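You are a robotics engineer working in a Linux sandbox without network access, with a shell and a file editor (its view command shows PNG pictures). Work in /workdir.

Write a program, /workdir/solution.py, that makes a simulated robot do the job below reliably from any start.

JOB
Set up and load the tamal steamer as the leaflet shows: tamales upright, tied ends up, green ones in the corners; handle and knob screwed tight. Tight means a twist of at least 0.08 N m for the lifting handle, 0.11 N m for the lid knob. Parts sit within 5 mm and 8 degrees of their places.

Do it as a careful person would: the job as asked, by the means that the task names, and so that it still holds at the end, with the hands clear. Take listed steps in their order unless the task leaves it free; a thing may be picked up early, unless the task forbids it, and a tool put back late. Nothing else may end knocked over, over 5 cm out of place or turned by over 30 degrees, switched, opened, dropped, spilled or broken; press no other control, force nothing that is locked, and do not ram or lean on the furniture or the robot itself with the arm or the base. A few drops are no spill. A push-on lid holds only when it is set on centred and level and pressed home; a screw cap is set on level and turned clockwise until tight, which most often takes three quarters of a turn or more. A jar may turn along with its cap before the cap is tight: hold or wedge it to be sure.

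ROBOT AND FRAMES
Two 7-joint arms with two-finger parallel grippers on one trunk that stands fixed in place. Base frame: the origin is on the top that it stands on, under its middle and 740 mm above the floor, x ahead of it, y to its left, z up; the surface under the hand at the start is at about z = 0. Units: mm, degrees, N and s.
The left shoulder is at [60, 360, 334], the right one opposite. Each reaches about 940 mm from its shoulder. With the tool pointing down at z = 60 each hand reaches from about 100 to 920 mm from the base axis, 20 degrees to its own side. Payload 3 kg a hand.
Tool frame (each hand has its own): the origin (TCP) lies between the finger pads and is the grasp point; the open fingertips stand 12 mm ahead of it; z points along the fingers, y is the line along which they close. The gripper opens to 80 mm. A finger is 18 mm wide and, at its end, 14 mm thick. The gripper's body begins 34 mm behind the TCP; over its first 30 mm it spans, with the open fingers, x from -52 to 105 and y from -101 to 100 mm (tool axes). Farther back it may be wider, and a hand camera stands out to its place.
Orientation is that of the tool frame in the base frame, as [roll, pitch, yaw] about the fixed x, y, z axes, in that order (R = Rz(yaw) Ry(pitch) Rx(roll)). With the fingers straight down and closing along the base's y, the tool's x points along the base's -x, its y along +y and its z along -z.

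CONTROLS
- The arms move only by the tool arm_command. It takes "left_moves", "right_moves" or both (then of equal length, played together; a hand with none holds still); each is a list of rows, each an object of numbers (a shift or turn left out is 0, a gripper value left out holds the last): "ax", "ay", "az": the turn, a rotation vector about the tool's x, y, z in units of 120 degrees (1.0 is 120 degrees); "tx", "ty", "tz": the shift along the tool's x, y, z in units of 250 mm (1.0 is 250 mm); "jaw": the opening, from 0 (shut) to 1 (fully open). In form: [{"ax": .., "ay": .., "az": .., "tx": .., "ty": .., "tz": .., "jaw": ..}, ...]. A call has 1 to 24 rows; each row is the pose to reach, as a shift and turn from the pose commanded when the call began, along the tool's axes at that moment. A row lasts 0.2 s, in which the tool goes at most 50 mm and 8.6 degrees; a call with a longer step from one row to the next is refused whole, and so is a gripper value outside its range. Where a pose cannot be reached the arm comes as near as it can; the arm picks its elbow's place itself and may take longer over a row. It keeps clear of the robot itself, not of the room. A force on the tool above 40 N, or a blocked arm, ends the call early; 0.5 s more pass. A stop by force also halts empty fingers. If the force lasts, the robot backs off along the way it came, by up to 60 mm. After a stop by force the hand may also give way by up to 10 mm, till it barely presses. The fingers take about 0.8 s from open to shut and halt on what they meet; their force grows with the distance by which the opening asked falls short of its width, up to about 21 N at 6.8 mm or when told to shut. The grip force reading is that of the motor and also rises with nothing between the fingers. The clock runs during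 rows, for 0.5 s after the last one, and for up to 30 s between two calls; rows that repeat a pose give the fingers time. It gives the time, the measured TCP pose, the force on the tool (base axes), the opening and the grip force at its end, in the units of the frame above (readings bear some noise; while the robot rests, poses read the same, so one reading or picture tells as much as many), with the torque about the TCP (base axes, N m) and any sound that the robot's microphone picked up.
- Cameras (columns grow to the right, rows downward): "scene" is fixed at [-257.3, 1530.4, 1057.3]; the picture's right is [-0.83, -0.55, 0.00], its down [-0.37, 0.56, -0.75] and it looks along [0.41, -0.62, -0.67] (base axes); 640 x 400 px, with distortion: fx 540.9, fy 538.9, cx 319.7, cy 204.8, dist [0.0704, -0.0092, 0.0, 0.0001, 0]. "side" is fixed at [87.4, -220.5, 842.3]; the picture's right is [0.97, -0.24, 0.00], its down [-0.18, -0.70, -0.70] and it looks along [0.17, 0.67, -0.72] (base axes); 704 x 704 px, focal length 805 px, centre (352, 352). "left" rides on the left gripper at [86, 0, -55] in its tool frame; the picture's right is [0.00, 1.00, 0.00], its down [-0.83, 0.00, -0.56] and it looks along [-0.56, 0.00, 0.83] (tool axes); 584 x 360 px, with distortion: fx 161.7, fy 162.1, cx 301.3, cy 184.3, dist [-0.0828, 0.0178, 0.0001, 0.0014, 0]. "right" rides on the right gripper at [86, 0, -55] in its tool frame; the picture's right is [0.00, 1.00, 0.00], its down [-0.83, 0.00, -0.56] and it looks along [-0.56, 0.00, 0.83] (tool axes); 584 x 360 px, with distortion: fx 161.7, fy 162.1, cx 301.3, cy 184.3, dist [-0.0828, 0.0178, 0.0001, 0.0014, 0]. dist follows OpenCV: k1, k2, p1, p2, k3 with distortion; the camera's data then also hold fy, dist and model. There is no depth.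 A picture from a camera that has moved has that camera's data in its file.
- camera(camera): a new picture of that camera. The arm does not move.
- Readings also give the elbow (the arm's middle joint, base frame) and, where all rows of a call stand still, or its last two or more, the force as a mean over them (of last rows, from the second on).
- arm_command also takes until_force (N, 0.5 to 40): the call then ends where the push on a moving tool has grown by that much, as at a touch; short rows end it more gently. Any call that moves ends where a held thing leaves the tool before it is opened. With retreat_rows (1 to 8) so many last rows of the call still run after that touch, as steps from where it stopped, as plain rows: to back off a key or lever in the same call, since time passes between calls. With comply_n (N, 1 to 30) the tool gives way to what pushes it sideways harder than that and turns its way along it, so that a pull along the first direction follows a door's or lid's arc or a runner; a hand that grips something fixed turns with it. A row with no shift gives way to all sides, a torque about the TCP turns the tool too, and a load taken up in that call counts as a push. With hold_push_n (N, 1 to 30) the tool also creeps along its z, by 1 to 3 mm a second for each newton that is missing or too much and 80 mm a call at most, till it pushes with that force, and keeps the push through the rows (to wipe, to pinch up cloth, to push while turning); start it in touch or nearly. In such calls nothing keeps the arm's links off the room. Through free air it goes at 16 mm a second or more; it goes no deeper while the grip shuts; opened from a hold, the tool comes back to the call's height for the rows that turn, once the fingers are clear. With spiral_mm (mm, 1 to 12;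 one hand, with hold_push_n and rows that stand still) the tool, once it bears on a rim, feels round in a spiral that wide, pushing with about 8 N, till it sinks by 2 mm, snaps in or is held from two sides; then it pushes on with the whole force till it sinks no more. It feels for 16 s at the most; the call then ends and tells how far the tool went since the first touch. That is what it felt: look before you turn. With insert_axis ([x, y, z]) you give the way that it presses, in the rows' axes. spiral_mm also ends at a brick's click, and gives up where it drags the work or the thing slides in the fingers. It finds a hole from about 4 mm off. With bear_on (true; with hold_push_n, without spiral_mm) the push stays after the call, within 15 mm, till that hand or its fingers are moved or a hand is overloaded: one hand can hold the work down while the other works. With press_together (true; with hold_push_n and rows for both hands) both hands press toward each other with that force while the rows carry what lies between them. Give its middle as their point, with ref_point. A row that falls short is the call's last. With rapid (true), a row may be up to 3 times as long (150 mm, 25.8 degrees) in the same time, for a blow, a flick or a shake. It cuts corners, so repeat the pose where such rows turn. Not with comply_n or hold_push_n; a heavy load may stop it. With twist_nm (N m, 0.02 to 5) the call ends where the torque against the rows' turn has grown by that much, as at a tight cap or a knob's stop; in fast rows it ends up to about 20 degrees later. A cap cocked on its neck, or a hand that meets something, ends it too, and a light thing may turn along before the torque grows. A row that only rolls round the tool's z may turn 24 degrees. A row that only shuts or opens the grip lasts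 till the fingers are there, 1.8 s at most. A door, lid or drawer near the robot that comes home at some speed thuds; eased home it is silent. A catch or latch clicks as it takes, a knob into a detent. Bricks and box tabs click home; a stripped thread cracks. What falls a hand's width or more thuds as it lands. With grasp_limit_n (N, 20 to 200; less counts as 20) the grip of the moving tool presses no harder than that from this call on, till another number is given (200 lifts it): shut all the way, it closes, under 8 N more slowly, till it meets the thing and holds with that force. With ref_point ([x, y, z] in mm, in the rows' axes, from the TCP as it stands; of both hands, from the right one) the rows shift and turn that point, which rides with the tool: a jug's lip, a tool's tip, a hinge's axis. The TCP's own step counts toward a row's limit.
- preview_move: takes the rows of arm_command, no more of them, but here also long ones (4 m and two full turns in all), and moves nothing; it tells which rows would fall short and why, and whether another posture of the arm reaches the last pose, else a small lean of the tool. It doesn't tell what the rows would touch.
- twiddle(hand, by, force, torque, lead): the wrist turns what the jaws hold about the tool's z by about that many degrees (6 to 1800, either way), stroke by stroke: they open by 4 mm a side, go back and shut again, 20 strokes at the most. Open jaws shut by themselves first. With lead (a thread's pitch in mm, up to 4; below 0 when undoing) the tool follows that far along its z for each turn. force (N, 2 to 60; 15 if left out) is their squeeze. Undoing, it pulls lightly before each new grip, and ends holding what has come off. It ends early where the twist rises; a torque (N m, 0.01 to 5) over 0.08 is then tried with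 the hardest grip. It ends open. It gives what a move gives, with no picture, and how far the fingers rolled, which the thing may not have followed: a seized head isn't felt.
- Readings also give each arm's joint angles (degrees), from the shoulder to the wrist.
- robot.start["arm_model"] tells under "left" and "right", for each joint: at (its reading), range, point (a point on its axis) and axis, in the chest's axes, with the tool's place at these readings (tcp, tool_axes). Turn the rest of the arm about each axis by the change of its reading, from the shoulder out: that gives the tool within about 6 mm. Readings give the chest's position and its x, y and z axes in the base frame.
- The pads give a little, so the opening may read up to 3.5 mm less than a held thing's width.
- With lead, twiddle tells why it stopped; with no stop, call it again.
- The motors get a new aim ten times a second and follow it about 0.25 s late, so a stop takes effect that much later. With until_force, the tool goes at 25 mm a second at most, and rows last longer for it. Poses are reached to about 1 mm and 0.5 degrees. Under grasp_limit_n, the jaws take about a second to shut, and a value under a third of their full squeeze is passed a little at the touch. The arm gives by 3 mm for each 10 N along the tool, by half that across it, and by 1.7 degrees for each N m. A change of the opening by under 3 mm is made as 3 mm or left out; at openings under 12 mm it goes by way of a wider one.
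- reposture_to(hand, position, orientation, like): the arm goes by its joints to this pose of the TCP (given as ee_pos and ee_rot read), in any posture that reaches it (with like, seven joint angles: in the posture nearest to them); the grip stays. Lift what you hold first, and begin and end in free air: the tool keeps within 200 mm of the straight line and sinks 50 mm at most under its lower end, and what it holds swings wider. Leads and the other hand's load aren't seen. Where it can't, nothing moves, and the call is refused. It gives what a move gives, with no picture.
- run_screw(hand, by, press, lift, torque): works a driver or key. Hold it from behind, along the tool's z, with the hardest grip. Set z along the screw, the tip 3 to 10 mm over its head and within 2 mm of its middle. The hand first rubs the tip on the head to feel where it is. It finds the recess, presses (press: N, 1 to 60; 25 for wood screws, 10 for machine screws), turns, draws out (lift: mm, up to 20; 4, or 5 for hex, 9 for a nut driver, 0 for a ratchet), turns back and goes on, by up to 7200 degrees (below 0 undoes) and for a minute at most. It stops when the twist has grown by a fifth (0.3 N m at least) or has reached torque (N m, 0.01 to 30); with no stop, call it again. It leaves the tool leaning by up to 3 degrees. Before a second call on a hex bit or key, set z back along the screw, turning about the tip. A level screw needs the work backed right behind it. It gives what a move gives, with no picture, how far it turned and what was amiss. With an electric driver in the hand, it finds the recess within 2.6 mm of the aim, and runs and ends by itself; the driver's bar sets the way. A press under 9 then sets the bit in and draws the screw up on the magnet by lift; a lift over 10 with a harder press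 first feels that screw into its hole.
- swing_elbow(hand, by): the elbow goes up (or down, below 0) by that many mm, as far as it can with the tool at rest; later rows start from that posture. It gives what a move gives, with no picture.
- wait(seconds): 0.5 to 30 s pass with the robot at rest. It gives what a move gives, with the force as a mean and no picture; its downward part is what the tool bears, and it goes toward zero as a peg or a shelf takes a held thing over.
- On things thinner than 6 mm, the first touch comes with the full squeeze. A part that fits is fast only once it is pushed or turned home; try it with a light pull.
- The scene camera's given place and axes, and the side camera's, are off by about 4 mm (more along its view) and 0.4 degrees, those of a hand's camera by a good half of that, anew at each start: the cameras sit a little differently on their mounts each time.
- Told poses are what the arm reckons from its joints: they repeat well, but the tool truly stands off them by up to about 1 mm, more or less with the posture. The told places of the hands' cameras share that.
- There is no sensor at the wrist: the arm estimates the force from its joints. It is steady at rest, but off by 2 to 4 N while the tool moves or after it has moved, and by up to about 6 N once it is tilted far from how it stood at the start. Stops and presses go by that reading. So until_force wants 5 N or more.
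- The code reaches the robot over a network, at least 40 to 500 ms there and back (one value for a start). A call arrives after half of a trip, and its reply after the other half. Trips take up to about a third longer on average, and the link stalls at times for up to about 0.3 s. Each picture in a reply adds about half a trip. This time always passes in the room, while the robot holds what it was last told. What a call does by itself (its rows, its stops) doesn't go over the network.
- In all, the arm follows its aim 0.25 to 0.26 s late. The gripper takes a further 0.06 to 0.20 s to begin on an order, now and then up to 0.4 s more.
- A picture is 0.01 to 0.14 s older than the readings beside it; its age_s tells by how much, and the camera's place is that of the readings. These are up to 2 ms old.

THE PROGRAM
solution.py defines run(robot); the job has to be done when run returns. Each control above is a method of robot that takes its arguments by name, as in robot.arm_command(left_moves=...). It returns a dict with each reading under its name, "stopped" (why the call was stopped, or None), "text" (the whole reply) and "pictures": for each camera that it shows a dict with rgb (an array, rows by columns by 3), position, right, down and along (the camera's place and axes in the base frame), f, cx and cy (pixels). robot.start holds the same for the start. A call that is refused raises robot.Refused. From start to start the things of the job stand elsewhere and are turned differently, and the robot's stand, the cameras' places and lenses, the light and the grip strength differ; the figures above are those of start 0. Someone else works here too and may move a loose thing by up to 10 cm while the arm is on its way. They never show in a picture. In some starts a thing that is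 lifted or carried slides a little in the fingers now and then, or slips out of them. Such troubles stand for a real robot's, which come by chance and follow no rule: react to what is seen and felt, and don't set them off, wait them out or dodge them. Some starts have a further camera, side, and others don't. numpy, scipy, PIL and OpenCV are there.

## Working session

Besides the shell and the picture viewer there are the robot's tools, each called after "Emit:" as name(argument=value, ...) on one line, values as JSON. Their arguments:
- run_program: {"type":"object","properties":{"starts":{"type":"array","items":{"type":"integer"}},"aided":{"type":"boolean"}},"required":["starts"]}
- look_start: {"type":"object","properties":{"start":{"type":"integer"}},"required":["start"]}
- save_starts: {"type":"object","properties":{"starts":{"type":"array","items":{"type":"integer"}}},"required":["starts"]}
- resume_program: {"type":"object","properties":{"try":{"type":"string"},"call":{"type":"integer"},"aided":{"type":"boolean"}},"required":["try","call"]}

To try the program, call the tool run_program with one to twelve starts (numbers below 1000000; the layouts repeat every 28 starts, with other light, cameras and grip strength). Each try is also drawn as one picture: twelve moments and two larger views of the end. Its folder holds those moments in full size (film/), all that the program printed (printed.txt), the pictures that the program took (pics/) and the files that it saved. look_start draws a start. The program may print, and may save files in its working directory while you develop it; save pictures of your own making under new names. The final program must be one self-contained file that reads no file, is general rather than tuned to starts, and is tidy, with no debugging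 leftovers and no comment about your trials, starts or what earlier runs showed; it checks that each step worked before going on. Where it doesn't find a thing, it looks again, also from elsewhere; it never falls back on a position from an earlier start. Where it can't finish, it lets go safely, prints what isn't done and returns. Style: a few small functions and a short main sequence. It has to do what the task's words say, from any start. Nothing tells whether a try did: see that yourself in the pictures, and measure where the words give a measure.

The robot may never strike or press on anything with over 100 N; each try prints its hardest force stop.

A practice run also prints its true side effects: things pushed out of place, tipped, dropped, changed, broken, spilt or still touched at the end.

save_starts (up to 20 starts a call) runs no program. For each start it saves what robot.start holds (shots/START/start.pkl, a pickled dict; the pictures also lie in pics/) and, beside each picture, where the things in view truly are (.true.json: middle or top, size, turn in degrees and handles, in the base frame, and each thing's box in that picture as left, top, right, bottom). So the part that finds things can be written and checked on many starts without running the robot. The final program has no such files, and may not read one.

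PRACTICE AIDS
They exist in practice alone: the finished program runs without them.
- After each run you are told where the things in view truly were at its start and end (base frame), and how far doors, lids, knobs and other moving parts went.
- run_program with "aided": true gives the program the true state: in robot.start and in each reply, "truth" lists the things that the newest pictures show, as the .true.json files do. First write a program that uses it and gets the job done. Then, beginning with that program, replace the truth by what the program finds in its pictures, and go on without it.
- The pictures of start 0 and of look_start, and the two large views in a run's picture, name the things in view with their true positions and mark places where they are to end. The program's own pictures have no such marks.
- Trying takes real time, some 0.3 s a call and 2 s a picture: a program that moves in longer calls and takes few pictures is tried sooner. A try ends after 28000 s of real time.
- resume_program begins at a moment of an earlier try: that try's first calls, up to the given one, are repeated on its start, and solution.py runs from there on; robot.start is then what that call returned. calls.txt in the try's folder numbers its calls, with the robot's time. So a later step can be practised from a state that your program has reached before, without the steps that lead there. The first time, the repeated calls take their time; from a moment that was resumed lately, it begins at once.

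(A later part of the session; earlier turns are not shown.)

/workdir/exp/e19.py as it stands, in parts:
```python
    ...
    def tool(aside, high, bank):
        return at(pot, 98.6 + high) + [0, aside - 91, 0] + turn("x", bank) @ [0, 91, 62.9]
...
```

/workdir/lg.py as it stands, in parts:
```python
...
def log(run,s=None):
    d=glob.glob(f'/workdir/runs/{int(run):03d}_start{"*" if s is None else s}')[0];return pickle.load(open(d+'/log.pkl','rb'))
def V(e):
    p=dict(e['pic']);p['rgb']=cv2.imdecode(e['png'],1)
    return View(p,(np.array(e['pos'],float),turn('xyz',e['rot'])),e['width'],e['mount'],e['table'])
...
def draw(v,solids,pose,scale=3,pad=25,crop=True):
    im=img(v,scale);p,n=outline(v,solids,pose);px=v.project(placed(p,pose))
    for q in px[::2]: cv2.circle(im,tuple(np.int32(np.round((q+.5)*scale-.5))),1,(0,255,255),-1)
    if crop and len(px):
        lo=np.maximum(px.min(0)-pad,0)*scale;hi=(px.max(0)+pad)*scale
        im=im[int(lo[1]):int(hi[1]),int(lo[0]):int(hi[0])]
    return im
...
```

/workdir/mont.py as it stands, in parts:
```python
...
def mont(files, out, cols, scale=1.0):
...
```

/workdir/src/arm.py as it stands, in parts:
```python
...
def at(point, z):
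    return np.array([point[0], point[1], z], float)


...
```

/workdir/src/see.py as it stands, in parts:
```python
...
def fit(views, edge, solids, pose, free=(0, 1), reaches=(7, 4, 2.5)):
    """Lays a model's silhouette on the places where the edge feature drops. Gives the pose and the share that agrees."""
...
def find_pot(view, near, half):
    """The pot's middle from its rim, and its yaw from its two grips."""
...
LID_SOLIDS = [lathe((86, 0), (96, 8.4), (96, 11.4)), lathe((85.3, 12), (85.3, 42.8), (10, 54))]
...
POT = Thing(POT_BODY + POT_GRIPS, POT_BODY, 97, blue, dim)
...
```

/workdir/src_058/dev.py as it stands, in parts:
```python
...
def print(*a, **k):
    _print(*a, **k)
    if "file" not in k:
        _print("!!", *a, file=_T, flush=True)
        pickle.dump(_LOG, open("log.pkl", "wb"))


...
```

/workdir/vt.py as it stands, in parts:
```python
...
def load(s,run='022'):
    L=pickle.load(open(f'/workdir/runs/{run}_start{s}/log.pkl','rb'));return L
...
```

Emit:
run_program(starts=[117,123,113,119])

```text
start 117: the program ran to its end; ended at 464 s after 321 calls; force stops 0; side effects: none; picture: runs/069_start117/film.png
truly, at the start (base frame, mm): tamal steamer pot middle [340.0, 562.0, 49.0], turned -87.0 degrees; steaming rack middle [239.0, 919.0, 25.0], turned -101.0 degrees; silver divider middle [340.0, 734.0, 33.0], turned 0.0 degrees; red divider middle [340.0, 802.0, 33.0], turned 0.0 degrees; silver divider middle [340.0, 700.0, 33.0], turned 0.0 degrees; red divider middle [340.0, 768.0, 33.0], turned 0.0 degrees; banana-leaf tamal middle [393.0, 348.0, 28.0], turned -108.0 degrees; banana-leaf tamal middle [377.0, 284.0, 28.0], turned -103.0 degrees; banana-leaf tamal middle [358.0, 214.0, 28.0], turned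 -106.0 degrees; banana-leaf tamal middle [341.0, 150.0, 28.0], turned -101.0 degrees; corn-husk tamal middle [264.0, 387.0, 28.0], turned -102.0 degrees; corn-husk tamal middle [245.0, 315.0, 28.0], turned -107.0 degrees; corn-husk tamal middle [228.0, 250.0, 28.0], turned -104.0 degrees; corn-husk tamal middle [209.0, 178.0, 28.0], turned -109.0 degrees; domed steamer lid middle [466.0, 969.0, 34.0], turned -110.0 degrees; lifting handle middle [195.0, 780.0, 39.0], turned -90.0 degrees
truly, at the end (base frame, mm): tamal steamer pot middle [340.0, 564.0, 49.0], turned -87.0 degrees; steaming rack middle [341.0, 565.0, 29.0], turned -101.0 degrees; silver divider middle [340.0, 734.0, 33.0], turned 0.0 degrees; red divider middle [340.0, 802.0, 33.0], turned 0.0 degrees; silver divider middle [340.0, 700.0, 33.0], turned 0.0 degrees; red divider middle [340.0, 768.0, 33.0], turned 0.0 degrees; banana-leaf tamal middle [393.0, 348.0, 28.0], turned -108.0 degrees; banana-leaf tamal middle [377.0, 284.0, 28.0], turned -103.0 degrees; banana-leaf tamal middle [358.0, 214.0, 28.0], turned -106.0 degrees; banana-leaf tamal middle [341.0, 150.0, 28.0], turned -101.0 degrees; corn-husk tamal middle [264.0, 387.0, 28.0], turned -102.0 degrees; corn-husk tamal middle [245.0, 315.0, 28.0], turned -107.0 degrees; corn-husk tamal middle [228.0, 250.0, 28.0], turned -104.0 degrees; corn-husk tamal middle [209.0, 178.0, 28.0], turned -109.0 degrees; domed steamer lid middle [465.0, 976.0, 34.0], turned -105.0 degrees; lifting handle middle [195.0, 780.0, 39.0], turned -90.0 degrees
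[0, 0, 0, 1, 0, 0, 1, 1, 1, 1]

start 123: the program ran to its end; ended at 501 s after 357 calls; force stops 0; side effects: none; picture: runs/069_start123/film.png
truly, at the start (base frame, mm): tamal steamer pot middle [351.0, 567.0, 49.0], turned -87.0 degrees; steaming rack middle [228.0, 933.0, 25.0], turned -109.0 degrees; silver divider middle [340.0, 734.0, 33.0], turned 0.0 degrees; red divider middle [340.0, 802.0, 33.0], turned 0.0 degrees; silver divider middle [340.0, 700.0, 33.0], turned 0.0 degrees; red divider middle [340.0, 768.0, 33.0], turned 0.0 degrees; banana-leaf tamal middle [404.0, 348.0, 28.0], turned -90.0 degrees; banana-leaf tamal middle [408.0, 282.0, 28.0], turned -85.0 degrees; banana-leaf tamal middle [412.0, 209.0, 28.0], turned -88.0 degrees; banana-leaf tamal middle [416.0, 144.0, 28.0], turned -83.0 degrees; corn-husk tamal middle [269.0, 345.0, 28.0], turned -84.0 degrees; corn-husk tamal middle [273.0, 271.0, 28.0], turned -89.0 degrees; corn-husk tamal middle [277.0, 204.0, 28.0], turned -86.0 degrees; corn-husk tamal middle [281.0, 129.0, 28.0], turned -91.0 degrees; domed steamer lid middle [572.0, 861.0, 34.0], turned -91.0 degrees; lifting handle middle [195.0, 780.0, 39.0], turned -90.0 degrees
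truly, at the end (base frame, mm): tamal steamer pot middle [353.0, 567.0, 49.0], turned -86.0 degrees; steaming rack middle [353.0, 566.0, 29.0], turned -105.0 degrees; silver divider middle [340.0, 734.0, 33.0], turned 0.0 degrees; red divider middle [340.0, 802.0, 33.0], turned 0.0 degrees; silver divider middle [340.0, 700.0, 33.0], turned 0.0 degrees; red divider middle [340.0, 768.0, 33.0], turned 0.0 degrees; banana-leaf tamal middle [404.0, 348.0, 28.0], turned -90.0 degrees; banana-leaf tamal middle [408.0, 282.0, 28.0], turned -85.0 degrees; banana-leaf tamal middle [412.0, 209.0, 28.0], turned -88.0 degrees; banana-leaf tamal middle [416.0, 144.0, 28.0], turned -83.0 degrees; corn-husk tamal middle [269.0, 345.0, 28.0], turned -84.0 degrees; corn-husk tamal middle [273.0, 271.0, 28.0], turned -89.0 degrees; corn-husk tamal middle [277.0, 204.0, 28.0], turned -86.0 degrees; corn-husk tamal middle [281.0, 129.0, 28.0], turned -91.0 degrees; domed steamer lid middle [567.0, 850.0, 34.0], turned -103.0 degrees; lifting handle middle [195.0, 780.0, 39.0], turned -90.0 degrees
it slipped out of the fingers
[1, 1, 1, 1, 0, 0, 1, 1, 0]

start 113: the program ran to its end; ended at 449 s after 321 calls; force stops 0; side effects: none; picture: runs/069_start113/film.png
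truly, at the start (base frame, mm): tamal steamer pot middle [337.0, 556.0, 49.0], turned -89.0 degrees; steaming rack middle [153.0, 919.0, 25.0], turned -79.0 degrees; silver divider middle [340.0, 734.0, 33.0], turned 0.0 degrees; red divider middle [340.0, 802.0, 33.0], turned 0.0 degrees; silver divider middle [340.0, 700.0, 33.0], turned 0.0 degrees; red divider middle [340.0, 768.0, 33.0], turned 0.0 degrees; banana-leaf tamal middle [402.0, 359.0, 28.0], turned -100.0 degrees; banana-leaf tamal middle [394.0, 294.0, 28.0], turned -95.0 degrees; banana-leaf tamal middle [385.0, 222.0, 28.0], turned -98.0 degrees; banana-leaf tamal middle [377.0, 157.0, 28.0], turned -93.0 degrees; corn-husk tamal middle [268.0, 381.0, 28.0], turned -94.0 degrees; corn-husk tamal middle [259.0, 307.0, 28.0], turned -99.0 degrees; corn-husk tamal middle [251.0, 240.0, 28.0], turned -96.0 degrees; corn-husk tamal middle [242.0, 166.0, 28.0], turned -101.0 degrees; domed steamer lid middle [515.0, 949.0, 34.0], turned -86.0 degrees; lifting handle middle [195.0, 780.0, 39.0], turned -90.0 degrees
truly, at the end (base frame, mm): tamal steamer pot middle [339.0, 556.0, 49.0], turned -88.0 degrees; steaming rack middle [340.0, 557.0, 29.0], turned -78.0 degrees; silver divider middle [340.0, 734.0, 33.0], turned 0.0 degrees; red divider middle [340.0, 802.0, 33.0], turned 0.0 degrees; silver divider middle [340.0, 700.0, 33.0], turned 0.0 degrees; red divider middle [340.0, 768.0, 33.0], turned 0.0 degrees; banana-leaf tamal middle [402.0, 359.0, 28.0], turned -100.0 degrees; banana-leaf tamal middle [394.0, 294.0, 28.0], turned -95.0 degrees; banana-leaf tamal middle [385.0, 222.0, 28.0], turned -98.0 degrees; banana-leaf tamal middle [377.0, 157.0, 28.0], turned -93.0 degrees; corn-husk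 tamal middle [268.0, 381.0, 28.0], turned -94.0 degrees; corn-husk tamal middle [259.0, 307.0, 28.0], turned -99.0 degrees; corn-husk tamal middle [251.0, 240.0, 28.0], turned -96.0 degrees; corn-husk tamal middle [242.0, 166.0, 28.0], turned -101.0 degrees; domed steamer lid middle [513.0, 952.0, 34.0], turned -77.0 degrees; lifting handle middle [195.0, 780.0, 39.0], turned -90.0 degrees
[0, 0, 1, 1, 1, 1, 1, 0, 0, 1]

start 119: the program ran to its end; ended at 490 s after 335 calls; force stops 0; side effects: none; picture: runs/069_start119/film.png
truly, at the start (base frame, mm): tamal steamer pot middle [299.0, 551.0, 49.0], turned -89.0 degrees; steaming rack middle [199.0, 957.0, 25.0], turned -116.0 degrees; silver divider middle [340.0, 734.0, 33.0], turned 0.0 degrees; red divider middle [340.0, 802.0, 33.0], turned 0.0 degrees; silver divider middle [340.0, 700.0, 33.0], turned 0.0 degrees; red divider middle [340.0, 768.0, 33.0], turned 0.0 degrees; banana-leaf tamal middle [353.0, 377.0, 28.0], turned -91.0 degrees; banana-leaf tamal middle [356.0, 312.0, 28.0], turned -86.0 degrees; banana-leaf tamal middle [358.0, 239.0, 28.0], turned -89.0 degrees; banana-leaf tamal middle [361.0, 174.0, 28.0], turned -84.0 degrees; corn-husk tamal middle [218.0, 377.0, 28.0], turned -85.0 degrees; corn-husk tamal middle [221.0, 303.0, 28.0], turned -90.0 degrees; corn-husk tamal middle [223.0, 236.0, 28.0], turned -87.0 degrees; corn-husk tamal middle [226.0, 162.0, 28.0], turned -92.0 degrees; domed steamer lid middle [523.0, 943.0, 34.0], turned -71.0 degrees; lifting handle middle [195.0, 780.0, 39.0], turned -90.0 degrees
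truly, at the end (base frame, mm): tamal steamer pot middle [295.0, 553.0, 49.0], turned -89.0 degrees; steaming rack middle [295.0, 554.0, 29.0], turned -116.0 degrees; silver divider middle [340.0, 734.0, 33.0], turned 0.0 degrees; red divider middle [340.0, 802.0, 33.0], turned 0.0 degrees; silver divider middle [340.0, 700.0, 33.0], turned 0.0 degrees; red divider middle [340.0, 768.0, 33.0], turned 0.0 degrees; banana-leaf tamal middle [353.0, 377.0, 28.0], turned -91.0 degrees; banana-leaf tamal middle [356.0, 312.0, 28.0], turned -86.0 degrees; banana-leaf tamal middle [358.0, 239.0, 28.0], turned -89.0 degrees; banana-leaf tamal middle [361.0, 174.0, 28.0], turned -84.0 degrees; corn-husk tamal middle [218.0, 377.0, 28.0], turned -85.0 degrees; corn-husk tamal middle [221.0, 303.0, 28.0], turned -90.0 degrees; corn-husk tamal middle [223.0, 236.0, 28.0], turned -87.0 degrees; corn-husk tamal middle [226.0, 162.0, 28.0], turned -92.0 degrees; domed steamer lid middle [429.0, 966.0, 34.0], turned -75.0 degrees; lifting handle middle [195.0, 780.0, 39.0], turned -90.0 degrees
[0, 1, 0, 0, 0, 0, 1, 0, 0, 0]
```

```bash
cd /workdir; cat > g9.py <<'EOF'
from lg import *
for s in (117,123,113,119):
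    L=log(69,s);TT=pickle.load(open(f'runs/069_start{s}/trials.pkl','rb'));print(s,'ok | aim-pot | pot172-215 | grasp off | tilt g, a | inhand(tool) | pred pose | pred inhand')
    for T in TT:
        pot=T['pot'][:3];p172=find_pot(V(L[T['k172']]),T['pot'],30)[:3]
        gp,gr=T['grasp'];ap,ar=T['above']
        off=gr.T@(at(T['lid'],0)-gp);off0=off.copy();off[1]=0
        v=V(L[T['khand']]);hp,hr=v.tool
        g=np.r_[hp+hr@off,0]
        f,ag=fit([v],dim,LID_SOLIDS,g,(0,1),(5,3,2))
        ih=hr.T@(f[:3]-hp)
        e1=(ap+ar@off-pot)[:2];e2=(ap+ar@ih-p172)[:2]
        r=lambda x:' '.join(f'{y:5.1f}' for y in x)
        print(int(T['ok']),'|',r((T['aim']-pot)[:2]),'|',r((p172-pot)[:2]),'|',r(off0[:2]),'|',r(gr[:2,2]*71),r(ar[:2,2]*71),'|',r(ih[:2]),round(ag,2),'|',r(e1),'|',r(e2))
EOF
python3 g9.py; python3 - <<'EOF'
import sys;sys.argv=['x']
from lg import *
L=log(69,117);T=pickle.load(open('runs/069_start117/trials.pkl','rb'))[0]
v=V(L[T['khand']]);g=np.r_[v.tool[0]+v.tool[1]@[0,0,71.5],0];f,_=fit([v],dim,LID_SOLIDS,g,(0,1),(5,3,2))
w=V(L[T['k172']])
mont([draw(v,LID_SOLIDS,f,2,crop=False)[:560,200:1000],draw(w,POT.solids,find_pot(w,T['pot'],30),2,crop=False)[:560,200:1000]],'v/a.png',2)
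EOF
```

```text
117 ok | aim-pot | pot172-215 | grasp off | tilt g, a | inhand(tool) | pred pose | pred inhand
0 |   1.7   0.3 |   0.2   0.2 |   1.2  -0.7 |   0.1  -0.0  -0.0  -0.0 |   1.3   1.4 0.94 |   0.1   0.4 |  -0.2   1.6
0 |  -0.3   1.5 |   0.1   0.5 |   0.2  -0.2 |   0.0  -0.1  -0.0   0.2 |   0.6   1.7 0.93 |  -0.9   1.7 |  -1.4   2.9
0 |   1.0   0.2 |   0.1   0.2 |  -0.4   0.2 |  -0.0  -0.1   0.1   0.2 |  -1.3   2.2 0.9 |   1.3   0.3 |   2.2   2.2
1 |  -1.2   0.1 |   0.1   0.3 |  -0.4   0.0 |  -0.0   0.0  -0.1  -0.1 |  -0.3   1.4 0.93 |  -1.0  -0.2 |  -1.2   0.9
0 |   0.9   1.6 |   0.1   0.2 |   0.4   0.2 |  -0.0  -0.2   0.1   0.1 |   0.4   1.9 0.94 |   0.8   1.3 |   0.6   3.0
0 |  -1.4   1.3 |  -0.0   0.3 |   0.2  -0.0 |  -0.0  -0.1   0.0   0.4 |   0.6   1.6 0.95 |  -1.8   1.4 |  -2.1   2.7
1 |   0.4  -0.9 |   0.1   0.2 |  -0.3   0.3 |  -0.1  -0.1  -0.1  -0.1 |   0.2   1.5 0.96 |   0.4  -1.0 |  -0.2   0.3
1 |   1.1   0.2 |   0.1   0.1 |   0.6  -0.4 |   0.1   0.1   0.1   0.1 |   1.2   1.4 0.95 |   0.3   0.7 |  -0.4   2.0
1 |   0.9   0.1 |   0.4   0.3 |   0.4   0.0 |  -0.1   0.0   0.2  -0.2 |   0.9   1.4 0.92 |   1.4  -0.3 |   0.6   0.7
1 |  -0.3  -1.0 |   0.1   0.5 |   0.7   0.4 |  -0.0  -0.1   0.1   0.1 |   1.1   1.9 0.93 |  -0.4  -1.1 |  -0.9   0.3
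123 ok | aim-pot | pot172-215 | grasp off | tilt g, a | inhand(tool) | pred pose | pred inhand
1 |  -0.9   0.6 |  -0.2   0.0 |  -0.2   0.3 |   0.0   0.1  -0.0   0.1 |   0.1  -0.4 0.94 |  -0.2   0.5 |  -0.2   0.1
1 |  -1.1  -0.3 |  -0.1   0.0 |   0.3   1.0 |   0.1  -0.2   0.1   0.1 |   0.4  -0.6 0.95 |  -0.8  -0.3 |  -0.8  -0.9
1 |  -0.6  -0.3 |  -0.0   0.2 |   0.0  -0.5 |   0.0   0.4   0.1  -0.4 |   0.4  -0.6 0.95 |  -0.5  -0.6 |  -0.8  -1.4
1 |  -0.5   0.6 |   0.1  -0.1 |   0.3  -0.4 |   0.0  -0.1   0.1   0.0 |   0.7  -0.4 0.95 |  -0.8   0.6 |  -1.2   0.3
0 |   0.3  -1.4 |  -0.0   0.1 |  -0.3  -0.2 |  -0.2   0.2  -0.1   0.0 |  -0.1  -0.9 0.94 |   0.6  -1.6 |   0.4  -2.6
0 |   0.6   0.9 |  -0.2   0.1 |  -0.1  -0.2 |   0.2  -0.1  -0.1   0.1 |   0.2  -0.5 0.95 |   0.4   1.3 |   0.4   0.7
1 |  -0.8   0.9 |  -0.1   0.1 |   0.2   0.3 |  -0.1   0.1   0.1   0.0 |   0.1  -0.4 0.97 |  -0.7   0.5 |  -0.5  -0.0
1 |  -1.3   0.4 |  -0.1   0.1 |   1.0   0.5 |  -0.1  -0.2  -0.1  -0.2 |   1.1  -0.4 0.97 |  -2.5   0.4 |  -2.4  -0.1
0 |   0.9   1.4 |   0.0  -0.1 |  -0.4   0.3 |  -0.0  -0.1  -0.0   0.0 |  -0.5  -0.1 0.96 |   1.3   1.8 |   1.3   1.8
113 ok | aim-pot | pot172-215 | grasp off | tilt g, a | inhand(tool) | pred pose | pred inhand
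0 |   1.9  -0.5 |   0.2   0.4 |   0.1   0.1 |  -0.4   0.2   0.0   0.4 |   0.2   0.9 0.97 |   1.6  -0.2 |   1.3   0.3
0 |  -0.1   1.0 |  -0.0   0.3 |   0.6   0.3 |   0.1   0.0   0.1  -0.1 |   1.1   1.3 0.96 |  -0.5   1.3 |  -1.0   2.4
1 |   0.9   0.0 |   0.0  -0.0 |   0.0   0.2 |  -0.0   0.0  -0.2  -0.1 |   0.5   1.1 0.97 |   0.1   0.6 |  -0.4   1.7
1 |  -1.1  -0.5 |  -0.1   0.5 |   0.5   0.5 |   0.1  -0.2  -0.2   0.1 |   0.6   1.2 0.96 |  -1.3  -0.8 |  -1.3  -0.1
1 |  -1.5  -0.1 |   0.4  -0.1 |  -0.5  -0.0 |   0.1  -0.0  -0.0  -0.1 |   0.1   1.2 0.97 |  -0.7   0.2 |  -1.7   1.4
1 |  -0.8  -0.6 |   0.3   0.2 |   0.2  -0.2 |  -0.0   0.0  -0.0   0.0 |   0.9   0.8 0.97 |  -1.4   0.0 |  -2.4   0.6
1 |   1.2  -1.5 |   0.4   0.4 |  -0.1   0.4 |  -0.1  -0.1   0.1   0.2 |  -0.0   1.1 0.96 |   1.4  -1.0 |   0.9  -0.2
0 |  -1.4  -1.1 |   0.2   0.5 |   0.1   0.2 |   0.2   0.0   0.0  -0.2 |   0.4   1.3 0.97 |  -1.9  -1.4 |  -2.4  -0.6
0 |   0.6   1.4 |   0.6   0.3 |  -0.1   0.2 |   0.0  -0.0   0.0  -0.1 |   0.5   1.1 0.97 |   0.6   1.6 |  -0.6   2.4
1 |  -0.4  -0.8 |   0.3   0.2 |  -0.0  -0.4 |   0.1   0.1   0.0  -0.1 |   0.3   1.2 0.95 |  -0.5  -1.1 |  -1.1  -0.1
119 ok | aim-pot | pot172-215 | grasp off | tilt g, a | inhand(tool) | pred pose | pred inhand
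0 |  -0.9  -0.3 |   0.7   0.5 |   0.2   0.3 |   0.1  -0.1  -0.1  -0.1 |   0.3   1.4 0.84 |  -1.3  -0.1 |  -2.1   0.8
1 |  -0.5   0.6 |   0.6  -0.0 |  -0.1  -0.1 |   0.1   0.0   0.1  -0.0 |  -0.2   1.4 0.88 |  -0.1   0.6 |  -0.4   2.0
0 |  -1.8  -0.7 |   0.7   0.5 |   1.0  -0.1 |   0.0   0.0  -0.1   0.1 |   1.7   1.3 0.87 |  -2.7  -0.6 |  -4.0   0.2
0 |  -1.2   1.5 |   1.2   0.5 |   0.3   0.9 |   0.0  -0.2   0.1  -0.0 |   0.6   1.5 0.88 |  -1.1   1.5 |  -2.5   2.5
0 |  -1.1  -0.1 |   1.4   0.1 |   0.1   0.5 |  -0.1   0.1  -0.1  -0.1 |   0.3   1.2 0.86 |  -1.4  -0.1 |  -3.0   1.0
0 |  -0.3   1.1 |   0.5  -0.1 |   0.7   0.3 |   0.0  -0.1   0.0  -0.1 |   1.0   1.6 0.86 |  -1.2   0.8 |  -1.9   2.4
1 |   1.5  -1.2 |   0.5   0.9 |   0.1   0.2 |   0.0   0.0   0.2  -0.1 |   0.6   1.3 0.86 |   2.0  -1.2 |   1.0  -0.8
0 |   0.6   1.4 |   0.6   0.2 |  -0.4  -0.9 |  -0.2   0.2  -0.2   0.2 |   0.2   1.1 0.86 |   0.4   1.6 |  -0.8   2.5
0 |  -0.4  -0.9 |   0.9  -0.3 |   0.5   0.0 |  -0.0  -0.1   0.1   0.1 |   1.0   1.2 0.84 |  -1.6  -0.9 |  -2.9   0.6
0 |  -0.6   0.2 |   0.9   0.8 |   0.2   0.1 |   0.1  -0.1  -0.2   0.1 |   0.7   1.5 0.87 |  -0.5   0.0 |  -1.9   0.7
```

View /workdir/v/a.png

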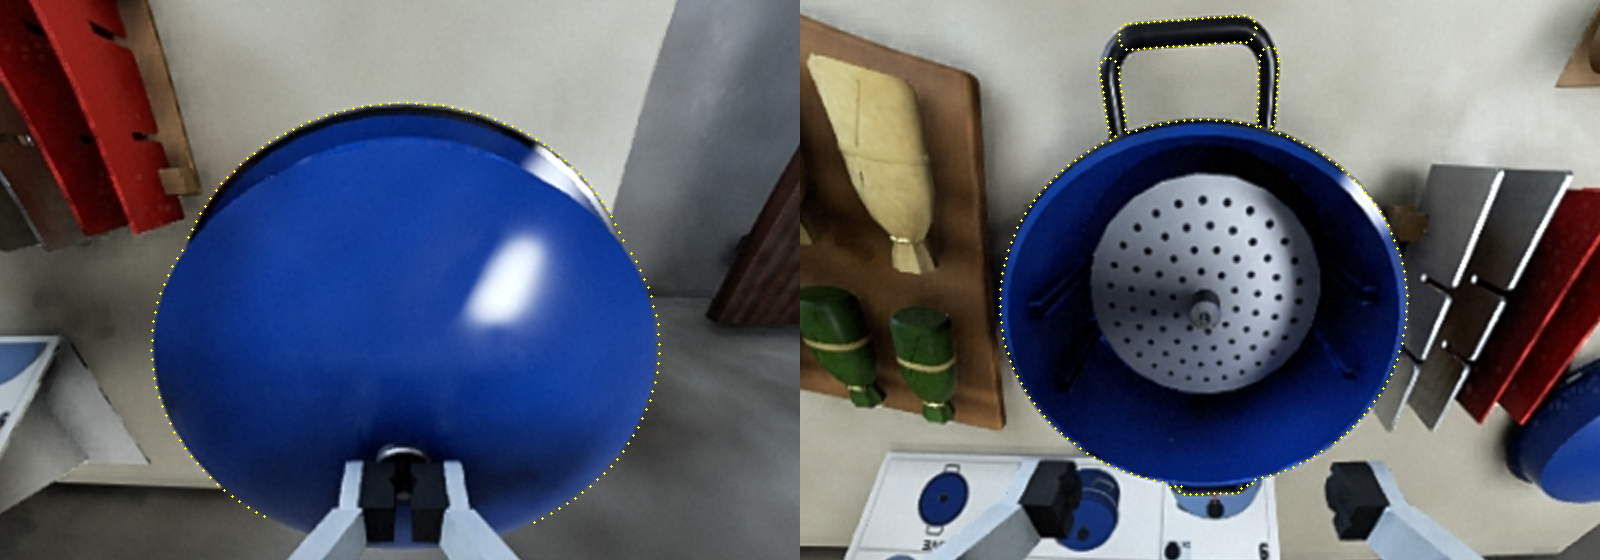

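```bash
cd /workdir && for s in 119 123 120 117; do echo $s; awk '/^== the lid/{g=1} g' runs/068_start$s/trace.txt | grep -E "# stray|# pick|^!!" | sed 's/\.[0-9]*\([],]\)/\1/g' | head -13 | cut -c1-90; done; awk '/^== tightening the knob/{g=1} g' runs/068_start117/trace.txt | grep -E "# stroke|# knob|^!!" | sed 's/the commanded pose.*; //' | cut -c1-200 | head -14
```

```text
119
!! Trouble with the lid: it does not go into its place.
   # stray [490, 913, 95, 52, -52, 176] 0.51 5
   # stray [301, 550, 90, -75, -25, -12] 0.43 8
   # stray [302, 556, 103, 10, -19, 25] 0.46 8
   # stray [486, 896, 96, -100, 61, -154] 0.46 8
   # stray [483, 918, 92, -82, 33, 226] 0.64 6
   # stray [297, 552, 86, 6, -27, 28] 0.52 8
   # stray [470, -39, 102, -73, -23, 341] 0.12 8
   # stray [304, 555, 94, -93, -31, 7] 0.41 8
   # stray [405, 953, 101, -99, -16, -80] 0.35 7
   # stray [474, 930, 93, 36, -54, 161] 0.65 5
   # stray [521, 827, 115, -3, -18, -69] 0.35 7
   # stray [343, 460, 104, 23, 59, -90] 0.34 8
123
!! Trouble with the lid: it does not go into its place.
   # stray [552, 830, 90, -32, -6, 226] 0.55 5
   # stray [353, 569, 94, 80, -26, 1] 0.4 8
   # stray [516, 851, 95, -40, -52, -139] 0.53 8
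   # stray [528, 845, 92, 37, -52, 163] 0.64 7
   # stray [353, 569, 103, -81, 26, 17] 0.46 8
   # stray [456, -36, 96, -21, 18, -67] 0.19 8
   # stray [353, 568, 94, 64, 17, -33] 0.41 8
   # stray [413, 870, 112, -60, 39, -44] 0.45 7
   # stray [517, 849, 93, -87, 11, 241] 0.79 8
   # pick
!! Trouble with what fell: the hand has no room where it lies.
   # stray [524, 841, 92, 81, -37, 130] 0.79 8
120
!! Trouble with the lid: it slipped out of the fingers.
   # stray [516, 943, 3, 123, 0, 2] 1.47 5
!! The steamer is set up and loaded.
117
!! Trouble with the lid: it does not go into its place.
   # stray [465, 970, 1, -3, 0, -0] 2.05 8
!! Trouble with the lid: it does not go into its place.
   # stray [465, 971, 0, -9, -0, -0] 2.08 8
!! Trouble with the lid: it does not go into its place.
!! Not done: tightening the knob
   # stroke None 0.0 [341.0, 567.6, 173.2] -98.4
   # stroke None 0.0 [340.5, 568.3, 172.3] -98.4
   # stroke None 0.0 [340.5, 569.5, 172.1] -98.3
   # stroke stopped in row 14 (left hand): the torque grew by the amount asked; the commanded pose is now the measured one 0.62 [341.3, 570.0, 169.9] -105.2
   # knob [341.76, 572.24, 149.0, 0.0]
   # stroke stopped in row 3 (left hand): the torque grew by the amount asked; the commanded pose is now the measured one 0.44 [340.9, 572.1, 170.8] 68.7
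   # knob [341.55, 571.74, 149.0, 0.0]
   # stroke stopped in row 3 (left hand): the torque grew by the amount asked; the commanded pose is now the measured one 0.45 [341.5, 571.9, 172.0] 64.2
   # knob [342.16, 572.19, 149.0, 0.0]
   # stroke stopped in row 3 (left hand): the torque grew by the amount asked; the commanded pose is now the measured one 0.58 [342.1, 572.3, 170.9] 61.6
   # knob [342.25, 573.31, 149.0, 0.0]
   # stroke stopped in row 3 (left hand): the torque grew by the amount asked; the commanded pose is now the measured one 0.5 [342.3, 573.2, 170.3] 65.4
   # knob [342.83, 574.93, 149.0, 0.0]
   # stroke stopped in row 3 (left hand): the torque grew by the amount asked; the commanded pose is now the measured one 0.56 [342.8, 574.9, 171.3] 68.2
```

```bash
cd /workdir; ls; wc -l src/*.py; cat src/arm.py
```

```text
build.py
c1.py
c2.py
c3.py
c4.py
c4o.py
c5.py
c6.py
c7.py
c8.py
c9.py
d1.py
d10.py
d11.py
d12.py
d2.py
d3.py
d4.py
d5.py
d6.py
d7.py
d8.py
d9.py
dump.py
e.py
ed.py
endcheck.py
ev.sh
exp
explib.py
f1.py
f2.py
g1.py
g2.py
g3.py
g4.py
g5.py
g6.py
g7.py
g8.py
g9.py
geo.py
kin.py
knobs.pkl
lay.py
lf.py
lg.py
lg47.py
mont.py
mounts.pkl
p1.py
p2.py
p3.py
p4.py
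p5.py
p6.py
p7.py
p8.py
pics
poses.pkl
q.py
runs
s1.py
s10.py
s11.py
s12.py
s2.py
s3.py
s4.py
s5.py
s6.py
s7.py
s8.py
s9.py
shots
sm.sh
solution.py
src
src_029
src_047
src_055
src_058
st1.py
start0
strays.pkl
t0.py
t1.py
t10.py
t11.py
t12.py
t2.py
t3.py
t4.py
t5.py
t6.py
t7.py
t8.py
t9.py
tv.sh
tw.sh
up.pkl
v
vt.py
x1.py
z1.py
  216 src/arm.py
   67 src/dev.py
  714 src/job.py
  524 src/see.py
 1521 total
"""Sets up and loads the tamal steamer with the left arm and the camera on its hand."""
from collections import namedtuple
from contextlib import suppress
from functools import partial
from itertools import product
from types import SimpleNamespace

import cv2
import numpy as np
from scipy.optimize import least_squares
from scipy.spatial.transform import Rotation

UP = np.array([0.0, 0.0, 1.0])
SHOULDER = np.array([60.0, 360.0, 334.0])
CAMERA = np.array([86.0, 0.0, -55.0])
OVERHEAD = 34.0
WALL = 760.0


class Trouble(Exception):
    pass


# Geometry. A pose is (x, y, z, yaw), with pitch and roll if need be; models are lists of convex solids, given by their corners.

def turn(axis, degrees):
    return Rotation.from_euler(axis, degrees, degrees=True).as_matrix()


def heading(yaw):
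    return np.array([np.cos(np.radians(yaw)), np.sin(np.radians(yaw)), 0.0])


def bearing(point):
    return np.degrees(np.arctan2(point[1] - SHOULDER[1], point[0] - SHOULDER[0]))


def wrap(angle, middle=0.0, period=360):
    return (angle - middle + period / 2) % period - period / 2 + middle


def at(point, z):
    return np.array([point[0], point[1], z], float)


def apart(one, other):
    return np.hypot(one[0] - other[0], one[1] - other[1])


def tool_axes(yaw, lean, bank=0.0):
    """Fingers down and closing across yaw; lean tips the wrist toward yaw, away from the camera, and bank tips it sideways."""
    return turn("ZYX", np.stack([yaw, lean, bank], -1)) * [-1, 1, -1]


def overhead(camera, yaw):
    """The tool's pose with which the hand camera looks straight down from that point."""
    return np.asarray(camera, float) - tool_axes(yaw, OVERHEAD) @ CAMERA, yaw, OVERHEAD


def placed(points, pose):
    return points @ turn("ZYX", [*pose[3:], 0, 0, 0][:3]).T + pose[:3]


def tilt(pose):
    return np.degrees(np.arccos(turn("ZYX", pose[3:])[2, 2]))


def circle(radius, z, count=48, depth=None):
    angle = np.arange(count) * 2 * np.pi / count
    return np.c_[radius * np.cos(angle), (depth or radius) * np.sin(angle), np.full(count, z)]


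def lathe(*sections, count=48, flatten=1.0):
    return np.vstack([circle(flatten * radius, z, count, radius) for radius, z in sections])


def tube(one, other, radius):
    ball = lathe(*[(radius * np.cos(a), radius * np.sin(a)) for a in (-1.2, -0.6, 0, 0.6, 1.2)], count=12)
    return np.vstack([ball + one, ball + other])


def box(x, y, z, spacing=1000):
    ticks = [np.linspace(low, high, 2 + int((high - low) / spacing)) for low, high in (x, y, z)]
    return np.stack(np.meshgrid(*ticks), -1).reshape(-1, 3)


# Motion

class Arm:
    def __init__(self, robot, side):
        self.robot, self.side, self.reply = robot, side, robot.start
        self.yaw, self.mount, self.table = 0.0, np.zeros(6), np.full(3, 180.0)
        self.strength, self.taken_at, self.let_go, self.view = None, None, None, None
        self.adopt()

    def read(self, name):
        return self.reply[f"{self.side}_{name}"]

    def measured(self):
        return np.array(self.read("ee_pos"), float), turn("xyz", self.read("ee_rot"))

    def adopt(self, yaw_near=None):
        """Takes the measured pose as the commanded one."""
        self.pos, self.rot = self.measured()
        self.goal = self.pos
        yaw, self.lean, self.bank = Rotation.from_matrix(self.rot * [-1, 1, -1]).as_euler("ZYX", degrees=True)
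        self.yaw = wrap(yaw, self.yaw if yaw_near is None else yaw_near)

    def row(self, pos, rot):
        shift = self.rot.T @ (pos - self.pos) / 250
        twist = Rotation.from_matrix(self.rot.T @ rot).as_rotvec(degrees=True) / 120
        return dict(zip(("tx", "ty", "tz", "ax", "ay", "az"), map(float, [*shift, *twist])))

    def send(self, rows, **options):
        self.reply = self.robot.arm_command(**{f"{self.side}_moves": rows}, **options)
        stopped = self.reply["stopped"]
        if stopped:
            self.adopt()
            if "left the tool" in stopped:
                self.taken_at, self.let_go = None, self.goal
                raise Trouble("it slipped out of the fingers")
        return stopped

    def arrive(self, waypoint):
        """Checks that the waypoint was reached and corrects a share of the error with the next move."""
        self.goal, (self.yaw, self.lean, self.bank) = waypoint[:3], waypoint[3:]
        pos, rot = self.measured()
        aimed = tool_axes(*waypoint[3:])
        gap = Rotation.from_matrix(aimed.T @ rot).as_rotvec(degrees=True)
        if np.linalg.norm(pos - self.goal) > 6 or np.linalg.norm(gap) > 3:
            self.adopt()
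            raise Trouble("the arm fell short of a pose")
        self.pos = self.goal + 0.3 * (pos - self.goal)
        self.rot = aimed @ Rotation.from_rotvec(0.3 * gap, degrees=True).as_matrix()

    def move(self, pos=None, yaw=None, lean=None, bank=None, jaw=None, step=40, **options):
        """A straight move. With until_force it tells whether it ended at a touch."""
        here = (self.goal, self.yaw, self.lean, self.bank)
        way = np.hstack([0 * old if new is None else new - old for old, new in zip(here, (pos, yaw, lean, bank))])
        count = max(1, int(np.ceil(max(np.linalg.norm(way[:3]) / step, np.hypot(abs(way[3]) + abs(way[5]), way[4]) / 7.5))))
        path = [np.hstack(here) + way * (k + 1) / count for k in range(count)]
        if max((p[:3] + HAND @ tool_axes(*p[3:]).T)[:, 0].max() for p in path) > WALL:
            raise Trouble("the wrist would come too near the wall")
        for first in range(0, count, 24):
            part = path[first:first + 24]
            rows = [self.row(p[:3], tool_axes(*p[3:])) for p in part]
            if jaw is not None:
                rows[0]["jaw"] = jaw / 80
            if self.send(rows, **options):
                if "until_force" in options:
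                    return True
                raise Trouble("the hand met something on its way")
            self.arrive(part[-1])
        return False

    def rise(self, height):
        if self.goal[2] < height - 2:
            self.move(at(self.goal, height))

    def lower(self, pos, step=5, force=10):
        """A move that ends at a touch; a touch counts when it is felt twice."""
        for _ in range(2):
            if not self.move(pos, step=step, until_force=force):
                return

    def travel(self, pos, yaw=0.0, lean=0.0, bank=0.0, jaw=None, above=210):
        """Up, across and down; a short way is taken directly, a long one keeps away from the table's far side."""
        if apart(pos, self.goal) > 30 or abs(yaw - self.yaw) > 30:
            self.rise(above)
            over, far = at(pos, max(above, pos[2])), abs(pos[1] - self.goal[1]) > 250
            if far and self.goal[0] > 530:
                self.move(np.r_[450, self.goal[1:]])
            if far and pos[0] > 530:
                self.move(np.r_[450, over[1:]], yaw, lean, bank)
            self.move(over, yaw, lean, bank, jaw)
        if np.linalg.norm(np.r_[pos - self.goal, yaw - self.yaw, lean - self.lean, bank - self.bank]) > 0.05:
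            self.move(pos, yaw, lean, bank, jaw)

    def straighten_elbow(self):
        if abs(self.read("joint angles")[2]) > 35:
            with suppress(Trouble):
                self.rise(270)
            neutral = [-bearing(self.goal), 0, 0, 150, 0, 60, self.yaw - bearing(self.goal)]
            with suppress(self.robot.Refused):
                self.reply = self.robot.reposture_to(hand=self.side, position=self.read("ee_pos"), orientation=self.read("ee_rot"),
                                                     like=[float(angle) for angle in neutral])
            self.adopt()

    def jaws(self, opening, limit=200):
        self.send([{"jaw": opening / 80}], grasp_limit_n=limit)
        return self.read("gripper_width")

    def reach_round(self, pos, slack=2.5):
        """Goes down with the open fingers on either side of a thing."""
        self.lower(pos)
        if np.linalg.norm(self.goal - pos) > slack:
            raise Trouble("the fingers met something")

    def hold(self):
        self.taken_at = (self.goal, self.yaw, self.lean)

    def release(self, margin=10):
        self.taken_at, self.let_go = None, self.goal if self.taken_at else self.let_go
        self.jaws(min(80, self.read("gripper_width") + margin))

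    def look(self):
        picture = self.robot.camera(camera=self.side)["pictures"][self.side]
        self.view = View(picture, self.measured(), self.read("gripper_width"), self.mount, self.table)
        return self.view

    def look_down(self, camera, yaw=0.0, above=210):
        self.straighten_elbow()
        self.travel(*overhead(camera, yaw), jaw=80, above=above)
        return self.look()
```

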